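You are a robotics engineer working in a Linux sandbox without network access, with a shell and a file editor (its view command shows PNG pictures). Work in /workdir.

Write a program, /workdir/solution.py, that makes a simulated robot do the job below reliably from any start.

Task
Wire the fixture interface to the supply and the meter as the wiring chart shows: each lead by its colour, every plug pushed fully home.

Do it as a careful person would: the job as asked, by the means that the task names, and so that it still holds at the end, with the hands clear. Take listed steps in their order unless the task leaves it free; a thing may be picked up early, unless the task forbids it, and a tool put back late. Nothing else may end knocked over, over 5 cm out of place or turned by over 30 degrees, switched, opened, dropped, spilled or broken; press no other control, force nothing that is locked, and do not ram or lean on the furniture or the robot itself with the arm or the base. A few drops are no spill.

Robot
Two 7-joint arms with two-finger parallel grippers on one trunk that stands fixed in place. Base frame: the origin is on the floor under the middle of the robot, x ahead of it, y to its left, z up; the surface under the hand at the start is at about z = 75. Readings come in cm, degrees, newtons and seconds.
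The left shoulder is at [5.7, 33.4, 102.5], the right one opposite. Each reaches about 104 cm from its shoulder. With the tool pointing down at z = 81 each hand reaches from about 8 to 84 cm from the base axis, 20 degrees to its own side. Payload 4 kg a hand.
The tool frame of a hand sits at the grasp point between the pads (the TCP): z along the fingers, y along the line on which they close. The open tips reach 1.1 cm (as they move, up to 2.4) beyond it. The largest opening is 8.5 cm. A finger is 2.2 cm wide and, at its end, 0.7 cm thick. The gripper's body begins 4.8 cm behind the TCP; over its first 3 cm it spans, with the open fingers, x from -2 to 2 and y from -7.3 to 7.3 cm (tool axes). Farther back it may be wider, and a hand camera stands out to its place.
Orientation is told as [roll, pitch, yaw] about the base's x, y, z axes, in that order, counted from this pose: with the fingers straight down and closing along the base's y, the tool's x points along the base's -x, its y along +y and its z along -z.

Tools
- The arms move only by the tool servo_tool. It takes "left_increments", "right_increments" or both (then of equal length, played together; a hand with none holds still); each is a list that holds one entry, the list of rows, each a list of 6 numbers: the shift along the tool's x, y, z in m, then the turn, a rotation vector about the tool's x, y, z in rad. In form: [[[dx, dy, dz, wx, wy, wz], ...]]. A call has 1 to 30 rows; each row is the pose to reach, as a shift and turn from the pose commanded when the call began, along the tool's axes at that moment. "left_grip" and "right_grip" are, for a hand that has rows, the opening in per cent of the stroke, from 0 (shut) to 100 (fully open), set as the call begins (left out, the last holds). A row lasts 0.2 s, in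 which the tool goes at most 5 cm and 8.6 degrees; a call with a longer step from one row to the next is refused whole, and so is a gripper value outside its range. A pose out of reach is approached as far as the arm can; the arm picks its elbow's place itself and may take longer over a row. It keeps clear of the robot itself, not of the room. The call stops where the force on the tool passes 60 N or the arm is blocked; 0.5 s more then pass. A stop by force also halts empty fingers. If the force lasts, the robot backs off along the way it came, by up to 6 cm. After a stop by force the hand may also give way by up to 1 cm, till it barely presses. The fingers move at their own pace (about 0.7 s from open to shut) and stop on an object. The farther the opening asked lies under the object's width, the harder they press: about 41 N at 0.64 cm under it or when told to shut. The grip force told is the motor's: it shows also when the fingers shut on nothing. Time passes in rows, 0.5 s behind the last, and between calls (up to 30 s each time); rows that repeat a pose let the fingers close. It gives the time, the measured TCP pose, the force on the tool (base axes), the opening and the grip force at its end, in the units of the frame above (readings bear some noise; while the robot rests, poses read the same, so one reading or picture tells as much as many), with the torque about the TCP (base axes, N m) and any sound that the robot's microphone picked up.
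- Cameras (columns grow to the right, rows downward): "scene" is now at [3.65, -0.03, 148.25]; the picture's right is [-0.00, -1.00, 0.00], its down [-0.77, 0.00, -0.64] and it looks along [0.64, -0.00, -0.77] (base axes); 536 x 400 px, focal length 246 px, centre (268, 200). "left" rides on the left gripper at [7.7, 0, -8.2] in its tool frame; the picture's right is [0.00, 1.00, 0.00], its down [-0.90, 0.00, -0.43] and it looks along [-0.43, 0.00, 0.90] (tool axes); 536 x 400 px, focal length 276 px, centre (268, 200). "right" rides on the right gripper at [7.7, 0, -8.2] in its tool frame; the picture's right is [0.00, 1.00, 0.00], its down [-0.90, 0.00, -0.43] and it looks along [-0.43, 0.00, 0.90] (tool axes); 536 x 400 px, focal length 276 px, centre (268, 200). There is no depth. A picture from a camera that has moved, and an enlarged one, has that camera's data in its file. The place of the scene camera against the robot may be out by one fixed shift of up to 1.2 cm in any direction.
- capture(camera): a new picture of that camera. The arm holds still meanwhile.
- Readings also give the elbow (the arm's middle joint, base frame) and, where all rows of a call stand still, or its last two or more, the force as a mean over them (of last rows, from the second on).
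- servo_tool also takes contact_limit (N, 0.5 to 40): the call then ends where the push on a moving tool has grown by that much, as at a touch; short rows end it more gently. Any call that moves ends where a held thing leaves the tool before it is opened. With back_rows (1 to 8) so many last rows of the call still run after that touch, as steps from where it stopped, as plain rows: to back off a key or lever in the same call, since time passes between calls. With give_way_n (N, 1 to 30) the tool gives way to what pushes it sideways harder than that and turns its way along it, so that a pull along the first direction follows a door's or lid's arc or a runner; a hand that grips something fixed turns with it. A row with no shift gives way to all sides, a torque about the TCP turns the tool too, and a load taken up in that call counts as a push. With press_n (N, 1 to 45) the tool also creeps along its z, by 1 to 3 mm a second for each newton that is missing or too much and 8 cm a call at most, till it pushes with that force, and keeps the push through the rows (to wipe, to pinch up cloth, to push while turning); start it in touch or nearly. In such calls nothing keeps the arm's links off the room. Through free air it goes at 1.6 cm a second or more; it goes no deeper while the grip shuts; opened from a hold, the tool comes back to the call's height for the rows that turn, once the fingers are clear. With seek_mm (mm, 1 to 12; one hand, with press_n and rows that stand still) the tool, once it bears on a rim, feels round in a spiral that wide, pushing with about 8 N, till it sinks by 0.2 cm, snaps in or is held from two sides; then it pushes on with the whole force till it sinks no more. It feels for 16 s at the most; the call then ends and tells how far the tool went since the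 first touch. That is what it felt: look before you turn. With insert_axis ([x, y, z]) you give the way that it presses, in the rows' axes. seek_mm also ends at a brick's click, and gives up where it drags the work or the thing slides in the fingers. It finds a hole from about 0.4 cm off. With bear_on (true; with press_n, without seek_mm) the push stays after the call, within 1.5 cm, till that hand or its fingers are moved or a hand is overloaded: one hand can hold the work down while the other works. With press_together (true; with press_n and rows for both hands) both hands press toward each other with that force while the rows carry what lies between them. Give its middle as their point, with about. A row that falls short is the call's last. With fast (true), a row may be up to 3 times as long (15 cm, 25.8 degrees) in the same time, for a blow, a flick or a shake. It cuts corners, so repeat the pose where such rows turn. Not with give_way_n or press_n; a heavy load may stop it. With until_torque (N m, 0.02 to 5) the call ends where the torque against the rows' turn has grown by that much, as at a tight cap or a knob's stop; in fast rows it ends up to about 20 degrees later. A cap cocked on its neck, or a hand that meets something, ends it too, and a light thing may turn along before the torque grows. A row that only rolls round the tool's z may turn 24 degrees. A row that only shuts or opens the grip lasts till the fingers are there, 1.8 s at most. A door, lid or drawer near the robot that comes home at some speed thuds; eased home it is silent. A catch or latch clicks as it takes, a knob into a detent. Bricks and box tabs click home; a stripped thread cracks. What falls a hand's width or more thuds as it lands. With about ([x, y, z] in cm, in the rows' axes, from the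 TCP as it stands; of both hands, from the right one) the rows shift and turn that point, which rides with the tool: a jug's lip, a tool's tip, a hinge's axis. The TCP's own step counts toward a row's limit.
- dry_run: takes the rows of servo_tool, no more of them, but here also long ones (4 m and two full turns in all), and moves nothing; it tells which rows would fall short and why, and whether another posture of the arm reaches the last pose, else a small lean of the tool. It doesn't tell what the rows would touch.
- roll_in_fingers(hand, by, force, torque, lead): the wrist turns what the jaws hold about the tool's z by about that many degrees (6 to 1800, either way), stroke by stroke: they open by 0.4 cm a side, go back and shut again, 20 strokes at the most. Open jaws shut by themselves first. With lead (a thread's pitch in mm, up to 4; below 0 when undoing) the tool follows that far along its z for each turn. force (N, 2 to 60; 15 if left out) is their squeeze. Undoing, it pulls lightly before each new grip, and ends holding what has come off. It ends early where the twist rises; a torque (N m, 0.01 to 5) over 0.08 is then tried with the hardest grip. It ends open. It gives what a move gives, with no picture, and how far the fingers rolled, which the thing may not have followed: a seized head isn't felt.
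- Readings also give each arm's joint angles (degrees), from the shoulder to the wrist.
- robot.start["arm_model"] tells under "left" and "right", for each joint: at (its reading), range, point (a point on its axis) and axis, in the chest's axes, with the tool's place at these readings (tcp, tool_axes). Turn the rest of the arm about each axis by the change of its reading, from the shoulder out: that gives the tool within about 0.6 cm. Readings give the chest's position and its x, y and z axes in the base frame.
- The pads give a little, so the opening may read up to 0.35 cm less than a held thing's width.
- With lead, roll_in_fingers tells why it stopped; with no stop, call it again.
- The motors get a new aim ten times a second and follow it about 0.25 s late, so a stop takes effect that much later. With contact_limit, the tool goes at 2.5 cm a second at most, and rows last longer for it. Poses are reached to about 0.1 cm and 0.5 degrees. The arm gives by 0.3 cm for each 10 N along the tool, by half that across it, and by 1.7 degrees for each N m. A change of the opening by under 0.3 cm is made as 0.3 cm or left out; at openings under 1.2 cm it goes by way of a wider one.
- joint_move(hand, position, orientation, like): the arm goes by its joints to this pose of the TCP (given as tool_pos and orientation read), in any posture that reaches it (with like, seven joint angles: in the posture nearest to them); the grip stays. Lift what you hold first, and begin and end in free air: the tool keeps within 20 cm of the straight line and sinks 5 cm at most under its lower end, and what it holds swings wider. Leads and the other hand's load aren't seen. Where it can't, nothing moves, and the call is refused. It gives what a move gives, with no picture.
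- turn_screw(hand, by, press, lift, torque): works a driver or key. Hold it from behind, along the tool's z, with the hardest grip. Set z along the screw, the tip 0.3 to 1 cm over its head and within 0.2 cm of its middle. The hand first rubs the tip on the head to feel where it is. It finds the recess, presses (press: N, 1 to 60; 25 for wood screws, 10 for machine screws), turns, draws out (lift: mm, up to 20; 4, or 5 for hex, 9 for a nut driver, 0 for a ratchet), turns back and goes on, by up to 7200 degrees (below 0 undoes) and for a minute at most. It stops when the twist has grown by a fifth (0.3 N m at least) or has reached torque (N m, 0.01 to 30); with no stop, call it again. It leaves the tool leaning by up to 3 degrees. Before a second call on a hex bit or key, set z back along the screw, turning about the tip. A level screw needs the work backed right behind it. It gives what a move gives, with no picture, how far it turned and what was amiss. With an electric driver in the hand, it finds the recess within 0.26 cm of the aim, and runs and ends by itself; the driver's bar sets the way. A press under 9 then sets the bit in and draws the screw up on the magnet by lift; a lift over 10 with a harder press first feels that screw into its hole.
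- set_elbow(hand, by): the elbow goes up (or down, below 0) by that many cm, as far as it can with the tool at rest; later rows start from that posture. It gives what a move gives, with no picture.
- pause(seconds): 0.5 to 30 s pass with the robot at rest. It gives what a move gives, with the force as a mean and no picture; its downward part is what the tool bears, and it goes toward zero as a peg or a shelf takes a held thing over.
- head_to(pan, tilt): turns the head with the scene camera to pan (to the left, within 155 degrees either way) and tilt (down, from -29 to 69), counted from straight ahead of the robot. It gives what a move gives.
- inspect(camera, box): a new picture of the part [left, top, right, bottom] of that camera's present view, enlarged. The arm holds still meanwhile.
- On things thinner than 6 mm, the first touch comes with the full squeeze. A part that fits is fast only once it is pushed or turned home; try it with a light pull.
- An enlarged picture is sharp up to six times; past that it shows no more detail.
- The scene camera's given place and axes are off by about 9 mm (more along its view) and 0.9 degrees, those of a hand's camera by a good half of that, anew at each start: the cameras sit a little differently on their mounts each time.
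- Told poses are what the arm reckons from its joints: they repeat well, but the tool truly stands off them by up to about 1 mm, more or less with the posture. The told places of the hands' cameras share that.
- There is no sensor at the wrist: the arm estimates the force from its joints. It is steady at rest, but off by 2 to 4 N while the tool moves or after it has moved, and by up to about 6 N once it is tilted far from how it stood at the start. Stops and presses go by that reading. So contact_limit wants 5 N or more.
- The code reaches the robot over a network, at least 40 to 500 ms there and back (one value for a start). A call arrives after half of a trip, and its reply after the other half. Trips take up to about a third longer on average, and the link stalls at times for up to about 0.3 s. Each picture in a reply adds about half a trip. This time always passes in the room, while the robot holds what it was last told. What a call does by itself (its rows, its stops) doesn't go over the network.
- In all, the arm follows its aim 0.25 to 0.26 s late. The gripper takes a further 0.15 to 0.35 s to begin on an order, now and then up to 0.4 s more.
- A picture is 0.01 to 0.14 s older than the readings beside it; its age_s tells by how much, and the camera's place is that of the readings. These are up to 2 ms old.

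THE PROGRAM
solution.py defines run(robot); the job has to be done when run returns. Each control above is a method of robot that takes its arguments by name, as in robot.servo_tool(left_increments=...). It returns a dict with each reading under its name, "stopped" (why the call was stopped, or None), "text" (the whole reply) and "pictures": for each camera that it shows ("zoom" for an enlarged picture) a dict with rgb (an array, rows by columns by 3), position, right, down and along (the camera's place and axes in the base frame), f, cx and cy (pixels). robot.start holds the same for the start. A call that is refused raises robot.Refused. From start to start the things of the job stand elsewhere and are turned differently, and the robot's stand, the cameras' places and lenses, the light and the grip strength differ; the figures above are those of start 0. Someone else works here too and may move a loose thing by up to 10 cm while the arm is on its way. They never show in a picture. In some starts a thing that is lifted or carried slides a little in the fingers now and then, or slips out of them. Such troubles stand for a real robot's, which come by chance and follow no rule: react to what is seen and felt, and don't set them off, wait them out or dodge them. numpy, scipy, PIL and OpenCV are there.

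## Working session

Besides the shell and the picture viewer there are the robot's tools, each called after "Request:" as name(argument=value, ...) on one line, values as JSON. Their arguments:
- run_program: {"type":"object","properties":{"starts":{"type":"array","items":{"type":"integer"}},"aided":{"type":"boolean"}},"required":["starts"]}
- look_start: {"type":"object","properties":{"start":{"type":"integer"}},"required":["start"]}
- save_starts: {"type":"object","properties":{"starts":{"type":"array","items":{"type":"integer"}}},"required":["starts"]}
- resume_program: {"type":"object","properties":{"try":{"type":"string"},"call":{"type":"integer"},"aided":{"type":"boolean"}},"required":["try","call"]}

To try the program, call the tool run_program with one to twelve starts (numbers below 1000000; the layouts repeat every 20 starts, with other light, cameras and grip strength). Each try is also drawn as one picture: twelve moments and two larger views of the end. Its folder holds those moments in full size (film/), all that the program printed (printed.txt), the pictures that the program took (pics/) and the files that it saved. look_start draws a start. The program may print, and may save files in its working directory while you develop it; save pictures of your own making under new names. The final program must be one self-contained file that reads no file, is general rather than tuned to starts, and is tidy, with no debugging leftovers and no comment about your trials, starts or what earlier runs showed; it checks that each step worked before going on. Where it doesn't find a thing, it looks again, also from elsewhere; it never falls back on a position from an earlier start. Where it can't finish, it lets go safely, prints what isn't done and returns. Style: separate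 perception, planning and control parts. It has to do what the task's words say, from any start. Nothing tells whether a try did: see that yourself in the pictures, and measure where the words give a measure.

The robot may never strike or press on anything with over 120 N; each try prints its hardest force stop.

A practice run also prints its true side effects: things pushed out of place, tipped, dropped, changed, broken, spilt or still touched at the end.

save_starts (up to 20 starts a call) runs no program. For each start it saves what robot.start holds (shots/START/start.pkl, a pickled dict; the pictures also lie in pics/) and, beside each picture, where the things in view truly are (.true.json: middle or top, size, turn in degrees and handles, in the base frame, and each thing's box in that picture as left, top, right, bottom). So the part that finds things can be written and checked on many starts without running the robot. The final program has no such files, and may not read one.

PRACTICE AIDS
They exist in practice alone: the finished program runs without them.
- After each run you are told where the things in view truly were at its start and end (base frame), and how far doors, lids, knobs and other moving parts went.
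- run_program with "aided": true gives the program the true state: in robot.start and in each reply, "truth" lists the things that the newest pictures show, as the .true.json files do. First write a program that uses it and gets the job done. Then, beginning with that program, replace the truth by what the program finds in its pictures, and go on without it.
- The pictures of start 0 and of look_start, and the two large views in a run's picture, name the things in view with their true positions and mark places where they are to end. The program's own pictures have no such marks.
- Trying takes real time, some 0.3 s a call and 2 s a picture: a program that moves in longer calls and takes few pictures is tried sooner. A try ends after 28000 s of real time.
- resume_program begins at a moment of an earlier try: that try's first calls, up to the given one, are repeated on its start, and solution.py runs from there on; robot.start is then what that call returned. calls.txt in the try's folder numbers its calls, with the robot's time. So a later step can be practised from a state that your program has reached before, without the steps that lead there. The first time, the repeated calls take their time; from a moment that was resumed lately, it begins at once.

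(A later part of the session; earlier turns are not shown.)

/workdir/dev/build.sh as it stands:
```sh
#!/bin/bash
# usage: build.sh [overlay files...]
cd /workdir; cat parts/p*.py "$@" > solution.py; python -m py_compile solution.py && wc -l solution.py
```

```bash
cd /workdir; cat parts/p70_job.py
```

```text
# ============================================================================
# The job
# ============================================================================

def find_boxes(machine):
    """The socket rows as the scene camera shows them."""
    for (pan, tilt), radius in product(((0, 50), (0, 58), (20, 50), (-20, 50)), (22, 16)):
        machine.turn_head(pan, tilt)
        for ahead, across in ((0, 0), (0, 14), (0, -14), (-14, 0), (14, 0)):
            point = level(pan) * (58 + ahead) + level(pan + 90) * across + UP * (BENCH_GUESS + BOX_HEIGHT)
            rows = find_rows(find_rings(machine.look("scene", point, radius), point, (30, 36), 0.08))
            if rows:
                return rows
    raise Setback("the sockets of the interface, the supply and the meter weren't found")


def survey(machine):
    """Measures the socket rows with all cameras, which also tells the faults of the cameras and the arms."""
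    machine.allow_for({camera: np.zeros_like(faults) for camera, faults in machine.faults.items()})
    for hand in machine.hands.values():
        machine.unwind(hand, waiting_stance(hand, 230))
        machine.move({hand: waiting_stance(hand, 230)}, slack=6)
    rows = find_boxes(machine)
    view = machine.look("scene", Bench(rows).middle, 16)
    sightings = [("scene", view, *match_sockets(view, all_sockets(rows), 1.0))]
    for hand in machine.hands.values():
        slack = 3.2
        for azimuth, lean, across in ((200, -5, 0), (185, 34, -7), (195, 28, 7), (275, -30, 4), (390, -18, 6),
                                      (450, 10, 2), (450, 30, 9)):
            bench = Bench(rows)
            point = bench.middle + bench.interface.left * hand.side * across - bench.interface.back
            machine.move({hand: machine.viewing(hand, point, hand.side * azimuth, lean, 28)}, slack=10)
            view = machine.capture(hand.name)
            indices, pixels = match_sockets(view, all_sockets(rows), slack)
            if len(indices) >= 8:
                sightings.append((hand.name, view, indices, pixels))
                rows, faults, miss = adjust(rows, machine.faults, sightings)
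                machine.allow_for(faults)
                slack = 1.6
        machine.move({hand: waiting_stance(hand, 450)}, slack=6)
        machine.move({hand: waiting_stance(hand, 270)}, slack=6)
        if sum(camera == hand.name for camera, *_ in sightings) < 4 or miss > RING_NOISE:
            raise Setback(f"the {hand.name} camera's views of the sockets don't agree")
    return Bench(rows)


def read_wiring(machine, bench):
    """The leads that the chart asks for; notes where the chart stands."""
    frame = chart_frame(bench.rows)
    for nearer, radius, across in product((0, -5, 5), (17, 14, 20), (0, 6, -6)):
        tried = frame.nudged([0, across, nearer, 0, 0, 0])
        reading = read_chart(machine.look("scene", tried.at, radius), tried)
        if reading:
            leads, bench.chart = reading
            return leads
    raise Setback("the wiring chart couldn't be read")


class Patching:
    """Puts in one lead. The hand on its side (near) serves the instrument, the other (far) the interface."""

    def __init__(self, machine, bench, lead, done):
        self.machine, self.bench, self.lead, self.colour = machine, bench, lead, lead.colour
        self.side = INSTRUMENT_SIDES[lead.instrument]
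        self.near, self.far = (machine.left, machine.right)[::self.side]
        self.hands = (self.far, self.near)
        self.boxes = {self.near: lead.instrument, self.far: "interface"}
        self.free = {box: [k for k in range(SOCKET_COUNTS[box]) if all(other.sockets.get(box) != k for other in done)]
                     for box in lead.sockets}
        self.place = bench.hanging_place(self.side)
        self.tried_plugs, self.attempt, self.plugged_in = [], 0, False

    def other(self, hand):
        return self.far if hand is self.near else self.near

    def holders(self):
        return [hand for hand in self.hands if hand.hold]

    def socket(self, hand):
        return self.bench.rows[self.boxes[hand]].sockets()[self.lead.sockets[self.boxes[hand]]]

    def azimuth(self, hand):
        """The side from which a hand comes to its socket: the instrument's end, or the interface's front."""
        return self.bench.rows[self.boxes[hand]].heading + (self.side * 90 if hand is self.near else 180)

    def run(self, attempts=18):
        """Goes on from whatever the hands hold, after much trouble from the bench again; tells whether it worked."""
        for self.attempt in range(attempts):
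            try:
                if self.attempt % 5 == 4:
                    self.lay_down()
                self.advance()
            except Setback as setback:
                print(f"{self.colour} lead: {setback}")
                self.regroup()
            if self.plugged_in:
                return True
        self.give_up()
        return False

    def advance(self):
        """Takes the lead as far as its sockets, or till a plug is let go because it lies badly in the fingers."""
        if not self.holders():
            self.pick_up()
        if len(self.holders()) == 1:
            self.catch(self.other(*self.holders()))
        for hand in (self.near, self.far):
            if not (15 < slant_of(hand.hold) < 65 and self.measure_hold(hand)
                    and ready_for_socket(self.bench, hand.hold, self.socket(hand), self.azimuth(hand))):
                return self.let_hang(hand)
        return self.plug_in()

    # --- from the bench into the near hand

    def waiting_stance(self, hand):
        return waiting_stance(hand, 270) if hand is self.near else waiting_stance(hand, 200, 25)

    def stand_by(self, hands):
        """Takes empty hands up and aside; they turn far only there, upright."""
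        goals = {hand: self.waiting_stance(hand) for hand in hands if not hand.is_at(self.waiting_stance(hand))}
        unturned = {hand: stance(goal.at, stance_angles(hand.pose)[0]) for hand, goal in goals.items()
                    if hand.side * hand.numbers(hand.pose)[3] > 330}
        if unturned:
            self.machine.move(goals | unturned, slack=4)
        if goals:
            self.machine.move(goals, slack=4)

    def search(self):
        """The lead's plugs on the bench, each with a penalty for being hard to take or having failed before."""
        machine, bench, found = self.machine, self.bench, []
        scene = [("scene", 30, 6, 20), ("scene", 0, -10, 16), ("scene", 30, 20, 13), ("scene", 30, -6, 13),
                 ("scene", 42, 6, 16)]
        own = [(self.near.name, across, back, 25) for across, back in ((30, -5), (30, 15), (42, 5), (5, -8))]
        for camera, across, back, radius in scene + own:
            point = bench.beside(self.side, across, back)
            if len(found) >= (2 if camera == "scene" or self.tried_plugs else 1):
                break
            if camera != "scene":
                machine.move({self.near: machine.viewing(self.near, point, self.side * 270, -15, 36)},
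                             openings={self.near: STROKE}, slack=10)
            view = machine.look(camera, point, radius)
            for seen in find_lying(view, self.colour, bench.height):
                at = seen.pose.at
                if seen.quality > SURE and bench.open_to(view, at) \
                        and all(np.linalg.norm(at - plug.at) > 1.2 for plug, _ in found):
                    tries = sum(np.linalg.norm(at - tried) < 1 for tried in self.tried_plugs)
                    found.append((seen.pose, 25 * crowding(view, self.colour, seen.pose) + 4 * tries
                                  + 5 * ramp(seen.quality, SURE + 0.2, SURE)))
        if not found:
            raise Setback("it isn't to be seen on the bench")
        return found

    def pick_up(self):
        machine, hand, height = self.machine, self.near, self.bench.height
        self.stand_by(self.hands)
        options = ranked_picks(self.bench, hand, self.search())

        def over(rise):
            return hand.within_reach(pick.tool(plug, height).shifted(UP * rise), 1.0)

        for plug, pick in options[:25]:
            if machine.reaches(hand, [over(18), over(0)]):
                break
        else:
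            raise Setback("its plugs can't be reached")
        self.tried_plugs.append(plug.at)
        machine.move({hand: over(18)}, openings={hand: PICK_OPENING}, slack=3)
        for rise in (9, 2.5):
            machine.move({hand: over(rise)})
            seen = find_resting(machine.look(hand.name, plug.at, 4), self.colour, plug, height, hand.fingers())
            if seen.quality < SURE:
                raise Setback("the plug isn't where it was seen")
            if seen.pose.axes[:, 2] @ plug.axes[:, 2] < 0:
                pick.turn = 180 - pick.turn
            plug = seen.pose
        machine.travel({hand: over(0)}, pace=0.2, contact_limit=12)
        machine.grip(hand, plug)
        machine.move({hand: over(8)}, pace=0.5, slack=3)

    # --- a hanging plug into the free hand

    def catch_azimuth(self, hand):
        return self.side * (450 if hand is self.near else 205)

    def catching(self, hand, plug):
        """The far hand has the interface under its camera, so it may lean less."""
        return catching(hand, plug, self.catch_azimuth(hand), 65 if hand is self.near else 52)

    def dangling_stance(self, hand, choice=0):
        """Where a hand holds the lead up: the near one turned in one of three ways, the far one leaning to reach."""
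        azimuth, lean = ((410, 340, 470)[choice % 3], 0) if hand is self.near else (220, 22)
        return hand.within_reach(dangling(hand.hold, self.place, self.side * azimuth, lean))

    def hoist(self, hand, goal):
        """Lifts the lead till its other plug is clear of everything, and only then carries it."""
        if not hand.is_at(goal):
            azimuth, lean, _ = stance_angles(hand.pose)
            across, back = self.bench.place_of(hand.pose.at)
            top = np.r_[hand.pose.at[:2], self.place[2] + HANGING_LENGTH - 3 + 6 * (abs(across) < 18 and back > -6)]
            self.machine.move({hand: hand.within_reach(stance(top, azimuth, max(lean, -15)))}, pace=0.6, slack=4)
            if hand.flipped:
                self.machine.unwind(hand, waiting_stance(hand, 360))
            self.machine.move({hand: goal}, pace=0.7, slack=2)

    def let_hang(self, hand):
        """A hand lets go of its plug near where it will hang from the other."""
        machine, holder = self.machine, self.other(hand)
        machine.move(self.meeting(-4 if hand is self.near else 4), pace=0.7, slack=2.5)
        machine.move({hand: backed_off(placing(hand.hold.at, self.place, self.catch_azimuth(hand), 45), 3, 4)},
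                     pace=0.6, slack=3)
        machine.move({holder: self.dangling_stance(holder)}, pace=0.6, slack=2)
        machine.let_go([hand], CATCH_OPENING)
        machine.move({hand: backed_off(hand.pose, 7)}, pace=0.4, slack=4)

    def watch_hanging(self, hand):
        """Looks down at the hanging plug till it is at rest; gives the last view and the plug's pose."""
        machine = self.machine
        angles = [(-10, 8), (-25, 22), (10, 15)] if hand is self.near else [(15, 25), (0, 10), (25, 35)]
        for turn, lean in np.roll(angles, -self.attempt, axis=0):
            tool = machine.viewing(hand, self.place, self.catch_azimuth(hand) + self.side * turn, lean, 28)
            if hand.pose.gap(tool)[0] > 25:
                machine.move({hand: backed_off(tool, 8, 3)}, openings={hand: CATCH_OPENING}, slack=6)
            machine.move({hand: tool}, openings={hand: CATCH_OPENING}, slack=10)
            places, misses = [], 0
            while misses < 4 and len(places) < 24:
                machine.wait(0.5 + 0.25 * (len(places) % 2))
                view = machine.look(hand.name, self.place, 8)
                seen = find_hanging(view, self.colour, self.place, hand.fingers())
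                if seen.quality < SURE:
                    misses += 1
                    continue
                places.append(seen.pose.at)
                if len(places) >= 3 and np.ptp(view.project(places[-3:]), axis=0).max() \
                        * view.pixel_size(seen.pose.at) < 0.15:
                    return view, seen.pose
        raise Setback("the other plug isn't seen to hang at rest")

    def present(self, hand):
        """The other hand holds the lead up, shifts and turns it till its plug hangs handily for this one."""
        holder, choice = self.other(hand), self.attempt // 3
        goal = self.dangling_stance(holder, choice)
        for _ in range(4):
            self.hoist(holder, goal)
            view, plug = self.watch_hanging(hand)
            if np.linalg.norm(plug.at - self.place) > 5:
                goal = holder.within_reach(goal.shifted(self.place - plug.at))
            elif abs(slant_of(self.catching(hand, plug).seeing(plug)) - USUAL_SLANT) > 9:
                choice += 1
                goal = self.dangling_stance(holder, choice)
            else:
                break
        return view, plug

    def catch(self, hand):
        machine = self.machine
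        above, plug = self.present(hand)
        machine.move({hand: backed_off(self.catching(hand, plug), 7)}, slack=2)
        seen = fit_hanging([above, machine.look(hand.name, plug.at, 5)], self.colour,
                           plug.at + np.outer(np.linspace(-2.4, 2.4, 7), unit(plug.at - above.at)), hand.fingers())
        if seen.quality < SURE:
            raise Setback("the hanging plug isn't where it was seen")
        machine.move({hand: self.catching(hand, seen.pose)}, pace=0.4)
        machine.grip(hand, seen.pose)
        machine.move({hand: hand.pose.shifted(UP * 5)}, pace=0.4, slack=3)

    # --- both plugs into their sockets

    def meeting(self, near_above):
        """Poses that hold both plugs side by side over the open bench, the near one this much above the other."""
        row, middle = self.bench.interface, self.place + UP * 11
        middle[1] = np.clip(middle[1], -27, 27)
        apart = (row.back + row.left * self.side) * 3.5 + UP * near_above / 2
        return {hand: holding(hand.hold, self.azimuth(hand), point)
                for hand, point in ((self.near, middle + apart), (self.far, middle - apart))}

    def measure_hold(self, shown):
        """A hand shows its plug from the side to the other's camera; tells whether it was seen how the plug lies."""
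        machine, looker = self.machine, self.other(shown)
        for drop in (3.6, 7.0, 1.6):
            machine.move(self.meeting(-drop if shown is self.near else drop), pace=0.7, slack=2.5)
            views = [machine.look(hand.name, shown.plug.at, 3.8) for hand in (looker, shown)]
            seen = find_held(views, self.colour, shown.pose, shown.width, shown.hold)
            if seen.quality > SURE + 0.05:
                shown.hold = shown.pose.seeing(seen.pose)
                return True
        return False

    def over_sockets(self, up, out):
        return {hand: backed_off(holding(hand.hold, self.azimuth(hand), self.socket(hand), TIP), out, up)
                for hand in self.hands}

    def come_over_sockets(self):
        """Brings the pins right over their sockets, having looked whether the boxes still stand where they stood."""
        machine, rows = self.machine, self.bench.rows
        machine.move(self.over_sockets(14, 3), pace=0.7, slack=2)
        for hand, box in self.boxes.items():
            rows[box] = track_row(machine.capture(hand.name), rows, box, self.free[box])
        if not all(hand.is_at(goal) for hand, goal in self.over_sockets(14, 3).items()):
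            machine.move(self.over_sockets(14, 3), pace=0.7, slack=2)
        machine.move(self.over_sockets(1.6, 3), pace=0.6, slack=2, contact_limit=20)
        for up in (1.0, 0.6):
            machine.move(self.over_sockets(up, 0), pace=0.3, contact_limit=20)

    def see_protrusion(self, hand):
        """How far the plug stands out of the hand's socket, as its camera shows; None if it shows no plug there."""
        socket = self.socket(hand)
        seen = find_seated(self.machine.look(hand.name, socket + UP * 2, 4), self.colour, socket,
                           self.azimuth(hand), hand.fingers())
        return protrusion(seen.pose, socket) if seen.quality > SURE - 0.1 else None

    def grip_standing(self, hand, standing_out):
        """Takes the plug that stands in the hand's socket."""
        plug = Pose(self.socket(hand) + UP * (BODY_LENGTH / 2 + standing_out),
                    axes_from(-UP, level(self.azimuth(hand))))
        self.machine.move({hand: placing(USUAL_HOLD, plug.at, self.azimuth(hand), USUAL_SLANT)}, pace=0.3,
                          contact_limit=12)
        self.machine.grip(hand, plug)

    def push_home(self, hand):
        """Pushes the held plug home; one that sticks part way in is rocked."""
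        if self.machine.press_down(hand):
            return
        standing_out = self.see_protrusion(hand)
        if standing_out is None or standing_out > IN_HOLE:
            raise Setback("the pin didn't find its socket")
        if standing_out > HOME / 2 and not self.machine.rock_down(hand, self.socket(hand)):
            raise Setback("the plug doesn't go home")

    def leave(self, hands):
        self.machine.let_go(hands, RELEASE_OPENING)
        self.machine.move({hand: backed_off(hand.pose, 5, 1.5) for hand in hands}, pace=0.3, slack=3)

    def plug_in(self):
        self.come_over_sockets()
        for hand in self.hands:
            self.push_home(hand)
        self.plugged_in = True
        self.leave(self.hands)
        for hand in self.hands:
            standing_out = self.see_protrusion(hand)
            if standing_out is not None and standing_out > HOME:
                self.grip_standing(hand, standing_out)
                self.machine.rock_down(hand, self.socket(hand))
                self.leave([hand])
        self.machine.move({hand: backed_off(hand.pose, 3, 16) for hand in self.hands}, pace=0.7, slack=6)

    # --- after trouble

    def regroup(self):
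        """Gets the hands up and clear as far as they will go, with whatever they still hold."""
        machine, height, holders = self.machine, self.bench.height, self.holders()
        empty = [hand for hand in self.hands if hand not in holders]
        if holders and min(hand.pose.at[2] for hand in holders) < height + 18:
            with suppress(Setback):
                for rise, pace in ((3, 0.15), (11, 0.6)):
                    machine.travel({hand: hand.pose.shifted(UP * rise) for hand in holders}, pace)
        for hand in empty:
            with suppress(Setback):
                machine.set_fingers({hand: max(hand.width, PICK_OPENING)})
                if hand.pose.at[2] < height + 30:
                    machine.travel({hand: backed_off(hand.pose, 6 * (hand.pose.at[2] > height + 6), 2)}, pace=0.4)
                    machine.travel({hand: hand.pose.shifted(UP * max(4, height + 25 - hand.pose.at[2]))}, pace=1.0)
        for hand in empty:
            with suppress(Setback):
                self.stand_by([hand])
            machine.unwind(hand, self.waiting_stance(hand))
        for hand in holders if empty else ():
            if hand.flipped or hand.elbow_drop()[1] > 45:
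                with suppress(Setback):
                    machine.travel({hand: hand.pose.shifted(UP * max(0, height + 36 - hand.pose.at[2]))}, pace=0.6)
                machine.unwind(hand, waiting_stance(hand, 360))

    def free_spot(self):
        """Where beside the boxes a plug can be laid, pin inward, so that it is easy to take."""
        bench = self.bench
        view = self.machine.look("scene", bench.beside(self.side, 27, 4), 18)
        spots = [Pose(bench.beside(self.side, across, back), axes_from(-self.side * bench.interface.left, UP))
                 .shifted(UP * BODY_WIDTH / 2) for across in (23, 26) for back in np.arange(-5, 16, 1.5)]
        picks = ranked_picks(bench, self.near, [(spot, 25 * crowding(view, self.colour, spot)) for spot in spots])
        return picks[0][0] if picks else spots[4]

    def lay_down(self):
        """The near hand takes the lead, if it is held at all, and lays it out on the bench."""
        machine, hand = self.machine, self.near
        if self.far.hold:
            if not hand.hold:
                self.catch(hand)
            self.let_hang(self.far)
        if not hand.hold:
            return
        self.stand_by([self.far])
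        self.hoist(hand, self.dangling_stance(hand))
        spot = self.free_spot()
        azimuth, outward = azimuth_of(spot.axes[:, 2] * slant_of(hand.hold)), -spot.axes[:, 2]
        first, low = spot.at + outward * 16, laying(hand.hold, spot.at - UP * BODY_WIDTH / 2, azimuth)
        machine.move({hand: dangling(hand.hold, first + UP * 10, azimuth)}, pace=0.7, slack=2)
        machine.wait(3)
        machine.move({hand: dangling(hand.hold, first + UP * 1.5, azimuth)}, pace=0.4, slack=2)
        machine.move({hand: low.shifted(UP * 14 + outward * 2)}, pace=0.4, slack=3)
        machine.move({hand: low.shifted(UP * 2)}, pace=0.4, slack=2, contact_limit=20)
        machine.travel({hand: low}, pace=0.2, contact_limit=12)
        machine.let_go([hand], PICK_OPENING)
        machine.move({hand: hand.pose.shifted(UP * 22)}, pace=0.6, slack=6)

    def give_up(self):
        """Leaves the lead on the bench, and the hands empty and aside."""
        for _ in range(3):
            with suppress(Setback):
                self.lay_down()
            self.regroup()
        for hand in self.holders():
            with suppress(Setback):
                low = placing(USUAL_HOLD, self.place - UP * 6, self.catch_azimuth(hand), 40)
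                self.machine.travel({hand: low}, pace=0.4, contact_limit=12)
            with suppress(Setback):
                self.machine.let_go([hand], PICK_OPENING)
            self.regroup()


def park(machine):
    for hand in machine.hands.values():
        with suppress(Setback):
            machine.move({hand: waiting_stance(hand, hand.side * hand.numbers(hand.pose)[3])}, slack=10)
        if hand.flipped:
            machine.unwind(hand, waiting_stance(hand, 270))


def look_again(machine, colour, socket, heading):
    """Whether a hand's camera, from one side or another, shows a plug home in a socket."""
    hand = machine.left if socket[1] > 0 else machine.right
    for azimuth in (230, 290, 190):
        with suppress(Setback):
            machine.move({hand: machine.viewing(hand, socket, hand.side * azimuth, 15, 36)}, slack=10)
            if shows_home(machine.look(hand.name, socket + UP * 2, 4), colour, socket, heading):
                return True
    return False


def not_home(machine, bench, leads):
    """The leads of which no camera shows both plugs home in their sockets."""
    views = {box: machine.look("scene", row.middle + UP, 0.6 * row.half_length + 5) for box, row in bench.rows.items()}
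    failed = []
    for lead, (box, row) in product(leads, bench.rows.items()):
        if box in lead.sockets and lead not in failed:
            plug = lead.colour, row.sockets()[lead.sockets[box]], row.heading
            if not shows_home(views[box], *plug):
                if not look_again(machine, *plug):
                    failed.append(lead)
                park(machine)
    return failed


def prepare(machine, attempts=3):
    """The bench and the leads that the chart asks for, or None."""
    for _ in range(attempts):
        try:
            bench = survey(machine)
            return bench, working_order(read_wiring(machine, bench))
        except Setback as setback:
            print(f"survey: {setback}")
    return None


def run(robot):
    machine = Machine(robot)
    prepared = prepare(machine)
    if not prepared:
        print("Not done: no lead is put in.")
        return
    (bench, leads), done = prepared, []
    for lead in leads:
        patching = Patching(machine, bench, lead, done)
        if patching.run():
            done.append(lead)
    park(machine)
    missing = [lead for lead in leads if lead not in done] + not_home(machine, bench, done)
    print(f"Not done: {', '.join(lead.colour for lead in missing)}." if missing else "All leads are in and home.")
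```

```bash
cd /workdir; dev/build.sh dev/log.py dev/trace.py; cat dev/log.py dev/trace.py | head -120; cat dev/sum.py
```

```text
1755 solution.py

# ---- development overlay -------------------------------------------------
import builtins, pickle, time
np.set_printoptions(suppress=True, precision=2, linewidth=220)
def log(*a):
    with open('log.txt','a') as f: builtins.print(*a,file=f)
class Spy:
    def __init__(s,robot):
        s.r=robot; s.start=robot.start; s.Refused=robot.Refused; s.n=0; s.last=dict(robot.start); s.tag=''; s.extra=lambda:None; s.t0=time.time(); s.truth=robot.start.get('truth')
        if len(s.start.get('pictures') or {})<3: s.start=dict(s.start,pictures={c:robot.capture(camera=c)['pictures'][c] for c in('scene','left','right')})
    def __getattr__(s,name):
        fn=getattr(s.r,name)
        def call(**kw):
            s.n+=1
            try: rep=fn(**kw)
            except s.r.Refused as e:
                log(s.n,'REFUSED',name,e); raise
            s.last.update(rep)
            if rep.get('truth') is not None: s.truth=rep['truth']
            if name in('capture','inspect'):
                pic=dict(list(rep['pictures'].values())[0]); fn_=f"{s.n:03d}_{s.tag}_{kw['camera']}"
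                cv2.imwrite(fn_+'.png',pic.pop('rgb')[...,::-1])
                pickle.dump(dict(pic=pic,camera=kw['camera'],truth=rep.get('truth'),extra=s.extra(),read={k:v for k,v in s.last.items() if k not in('pictures','arm_model','truth','text')}),open(fn_+'.pkl','wb'))
                log(s.n,'PIC',fn_)
            elif name=='dry_run': log(s.n,'DRY',{k:v for k,v in rep.items() if k not in ('truth','pictures','text') and not k.startswith(('left_','right_','chest','head'))},rep['text'][:400].replace('\n',' | '))
            else:
                hs=[h for h in('left','right') if h+'_increments' in kw or kw.get('hand')==h]
                txt=[l for l in rep['text'].split('\n') if not l.startswith(('time','left_','right_','chest','head'))]
                log(s.n,name[:5],'t',rep.get('time'),'r%d'%(time.time()-s.t0),{k:(round(v,1) if isinstance(v,float) else v) for k,v in kw.items() if 'incre' not in k and k not in('insert_axis','like','position','orientation')} or '',*[f"{h[0].upper()} {rep[h+'_tool_pos']} {rep[h+'_orientation']} F{rep[h+'_force']} w{rep[h+'_width']}/{rep[h+'_gripper_force']:.0f} J{[int(j) for j in rep[h+'_joint angles']]}".replace(', ',',') for h in hs],' | '.join(txt)[:420])
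            return rep
        return call
def _trace():
    G=globals(); S={}
    def near_truth(colour,pose):
        T=[t for t in (S['spy'].truth or []) if t['name']==colour+' patch plug']
        if not T or pose is None: return ''
        t=min(T,key=lambda t:np.linalg.norm(t['centre']-pose.at)); return f"err {pose.to_base([0,0,0.29])-t['centre']} tilt {t['tilt']}"
    depth=[0]
    def wrapfit(name):
        fn=G[name]
        def w(*a,**k):
            depth[0]+=1; t=time.process_time()
            try: r=fn(*a,**k)
            finally: depth[0]-=1
            if depth[0]==0:
                for s in (r if isinstance(r,list) else [r])[:3]:
                    log('   FIT',name,a[1],'q%.2f'%s.quality,*(() if s.pose is None else (s.pose.at,'tilt %.1f az %.0f'%(np.degrees(np.arccos(np.clip(-s.pose.axes[2,2],-1,1))),azimuth_of(s.pose.axes[:,2 if abs(s.pose.axes[2,2])<.7 else 0])),near_truth(a[1],s.pose))),'cpu %.1f'%(time.process_time()-t))
            return r
        G[name]=w
    for n in ('fit_plug','find_lying','find_resting','find_hanging','fit_hanging','find_held','find_seated'): wrapfit(n)
    def wrapm(name):
        fn=getattr(Patching,name)
        def w(self,*a,**k):
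            log('>>',self.colour,name,*[getattr(x,'name','') for x in a]); old=S['spy'].tag; S['spy'].tag=self.colour+'_'+name.replace('_','')
            try: r=fn(self,*a,**k)
            except Setback as e: log('SETBACK',name,e); raise
            finally: S['spy'].tag=old
            if name in('measure_hold','catch','pick_up'): log('   HOLD',*[f"{h.name} {h.hold.at} slant {slant_of(h.hold):.1f} w {h.width} ready {ready_for_socket(self.bench,h.hold,self.socket(h),self.azimuth(h))}" for h in (a or [self.near if name=='pick_up' else self.far])])
            if name=='see_protrusion': log('   PROUD',a[0].name,r if r is None else round(r,2))
            return r
        setattr(Patching,name,w)
    for n,f in list(vars(Patching).items()):
        if n in('pick_up','search','hoist','let_hang','watch_hanging','catch','measure_hold','push_home','plug_in','regroup','lay_down','come_over_sockets','see_protrusion','grip_standing','free_spot','give_up'): wrapm(n)
    rd=Machine.rock_down
    def rock_down(m,h,s):
        log('   ROCK',h.name); r=rd(m,h,s); log('   ROCKED',r); return r
    Machine.rock_down=rock_down
    co=Patching.come_over_sockets
    def cos_(self):
        co(self); log('   AIMERR',*[h.pose.at-g.at for h,g in self.over_sockets(.6,0).items()])
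    Patching.come_over_sockets=cos_
    sv=G['survey']
    def survey(m):
        S['spy'].extra=lambda:dict(mounts=m.faults,holds={h.name:(h.hold.at,h.hold.axes) for h in m.hands.values() if h.hold})
        b=sv(m); log('SURVEY',[(r.middle,round(float(r.heading),1)) for r in b.rows.values()],[(x[:3],np.degrees(x[3:])) for x in m.faults.values()])
        pickle.dump((m.faults,[(k,r.middle,r.heading,r.count) for k,r in b.rows.items()]),open('survey.pk','wb')); return b
    G['survey']=survey
    rp=G['ranked_picks']
    def ranked_picks(b,h,found):
        r=rp(b,h,found); log('   PICKS',np.round([p for _,p in found],1),[(p.at[:2],k) for p,k in r[:2]]); return r
    G['ranked_picks']=ranked_picks
    tr=G['track_row']
    def track_row(view,rows,box,free):
        t=time.process_time(); r=tr(view,rows,box,free); S0=rows[box].sockets()[free]; rings=find_rings(view,rows[box].middle,(13,13+rows[box].count*1.7)); D=cdist(S0,rings[:,:3]) if len(rings) else np.full((len(S0),1),9.); ok=D.min(1)<.5
        log('   TRACK',box,'MOVED %s %.1f'%(r.middle-rows[box].middle,r.heading-rows[box].heading) if r is not rows[box] else 'same',f'{ok.sum()}/{len(free)}',*(((rings[D.argmin(1)][ok,:3]-S0[ok]).mean(0)[:2],'min %.2f'%rings[D.argmin(1)][ok,3].min()) if ok.any() else ()),'false',rings[cdist(rings[:,:3],all_sockets(rows)).min(1)>.8,3][:2],'cpu %.1f'%(time.process_time()-t)); return r
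    G['track_row']=track_row
    nh=G['not_home']
    def not_home(m,b,leads):
        S['spy'].tag='final'; r=nh(m,b,leads); log('FINAL done',len(leads),'not home',[l.colour for l in r]); return r
    G['not_home']=not_home
    run0=G['run']
    def run(robot):
        S['spy']=Spy(robot); (G.get('dev_run') or run0)(S['spy'])
    G['run']=run
_trace()
# compact per-lead summary of runs: sum.py run...
import sys,re
for run in sys.argv[1:]:
    L=open(run+'/log.txt').read().split('\n'); print('==',run[5:],end=''); cur=None; out=[]; grip=''
    def flush():
        if out: print(' |',cur[:3],' '.join(o for o in out if o!='pick')[:600],end='')
    for l in L:
        m=re.match(r'>> (\w+) (\w+) ?(\w*)',l)
        if m:
            if m[1]!=cur: flush(); cur=m[1]; out=[]
            step=m[2]
            if step in('let_hang','regroup','lay_down','grip_standing','take_out'): out.append(step.upper()+m[3][:1])
        elif 'PICKS' in l:
            m=re.search(r'turn=(\d+), pitch=(\d+), roll=(-?\d+)',l); out.append('pick'+('' if m and m.groups()==('0','52','0') else str(m and m.groups())))
        elif 'HOLD' in l:
            m=re.search(r'HOLD (\w)\w+ \[ *(\S+) +\S+ +(\S+?) *\] slant (\S+) w (\S+) ready (\w)',l)
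            if m and step=='measure_hold': out.append(f"{m[1]}{float(m[4]):.0f}{'' if m[6]=='T' else '!'}"+(f"q{q}" if float(q)<.76 else '')+(f"w{m[5]}" if float(m[5])>1.4 else ''))
        elif 'FIT' in l:
            q=re.search(r' q(\S+)',l)[1].lstrip('0')
        elif 'press_n' in l:
            w=re.search(r'first touch: \[(\S+), (\S+), (\S+)\]',l); g=re.search(r'w\S+/(\d+)',l)
            out.append('P'+((f"({(float(w[1])**2+float(w[2])**2)**.5:.2f})" if (float(w[1])**2+float(w[2])**2)**.5>.2 else '') if w else '(-)')+('' if 'snap' in l else 'NOSNAP')); grip=g[1] if g else ''
        elif 'ROCKED' in l: out.append('ROCK'+l.split()[-1][0])
        elif 'PROUD' in l:
            z=l.split()[-1]
            if z=='None' or abs(float(z))>.15 or float(q)<.58: out.append('z'+z+'q'+q)
        elif 'TRACK' in l and ('MOVED' in l or ' 0/' in l): out.append('{'+l.strip()[:60]+'}')
        elif l.startswith('SETBACK'):
            t='<'+l.split(' ',2)[2][:70]+'>'
            if not out or out[-1]!=t: out.append(t)
        elif l.startswith('FINAL'): flush(); out=[]; print(' ',l[:400],end='')
        elif re.search('heard: (?!snap)',l): out.append('~'+re.search(r'heard: (\w+)',l)[1])
    flush(); print('  grip',grip,'elbows',sum(' set_e' in l for l in L),'short',sum('out of reach' in l for l in L),'t',re.findall(r' t (\S+) r(\d+)','\n'.join(L))[-1])
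```

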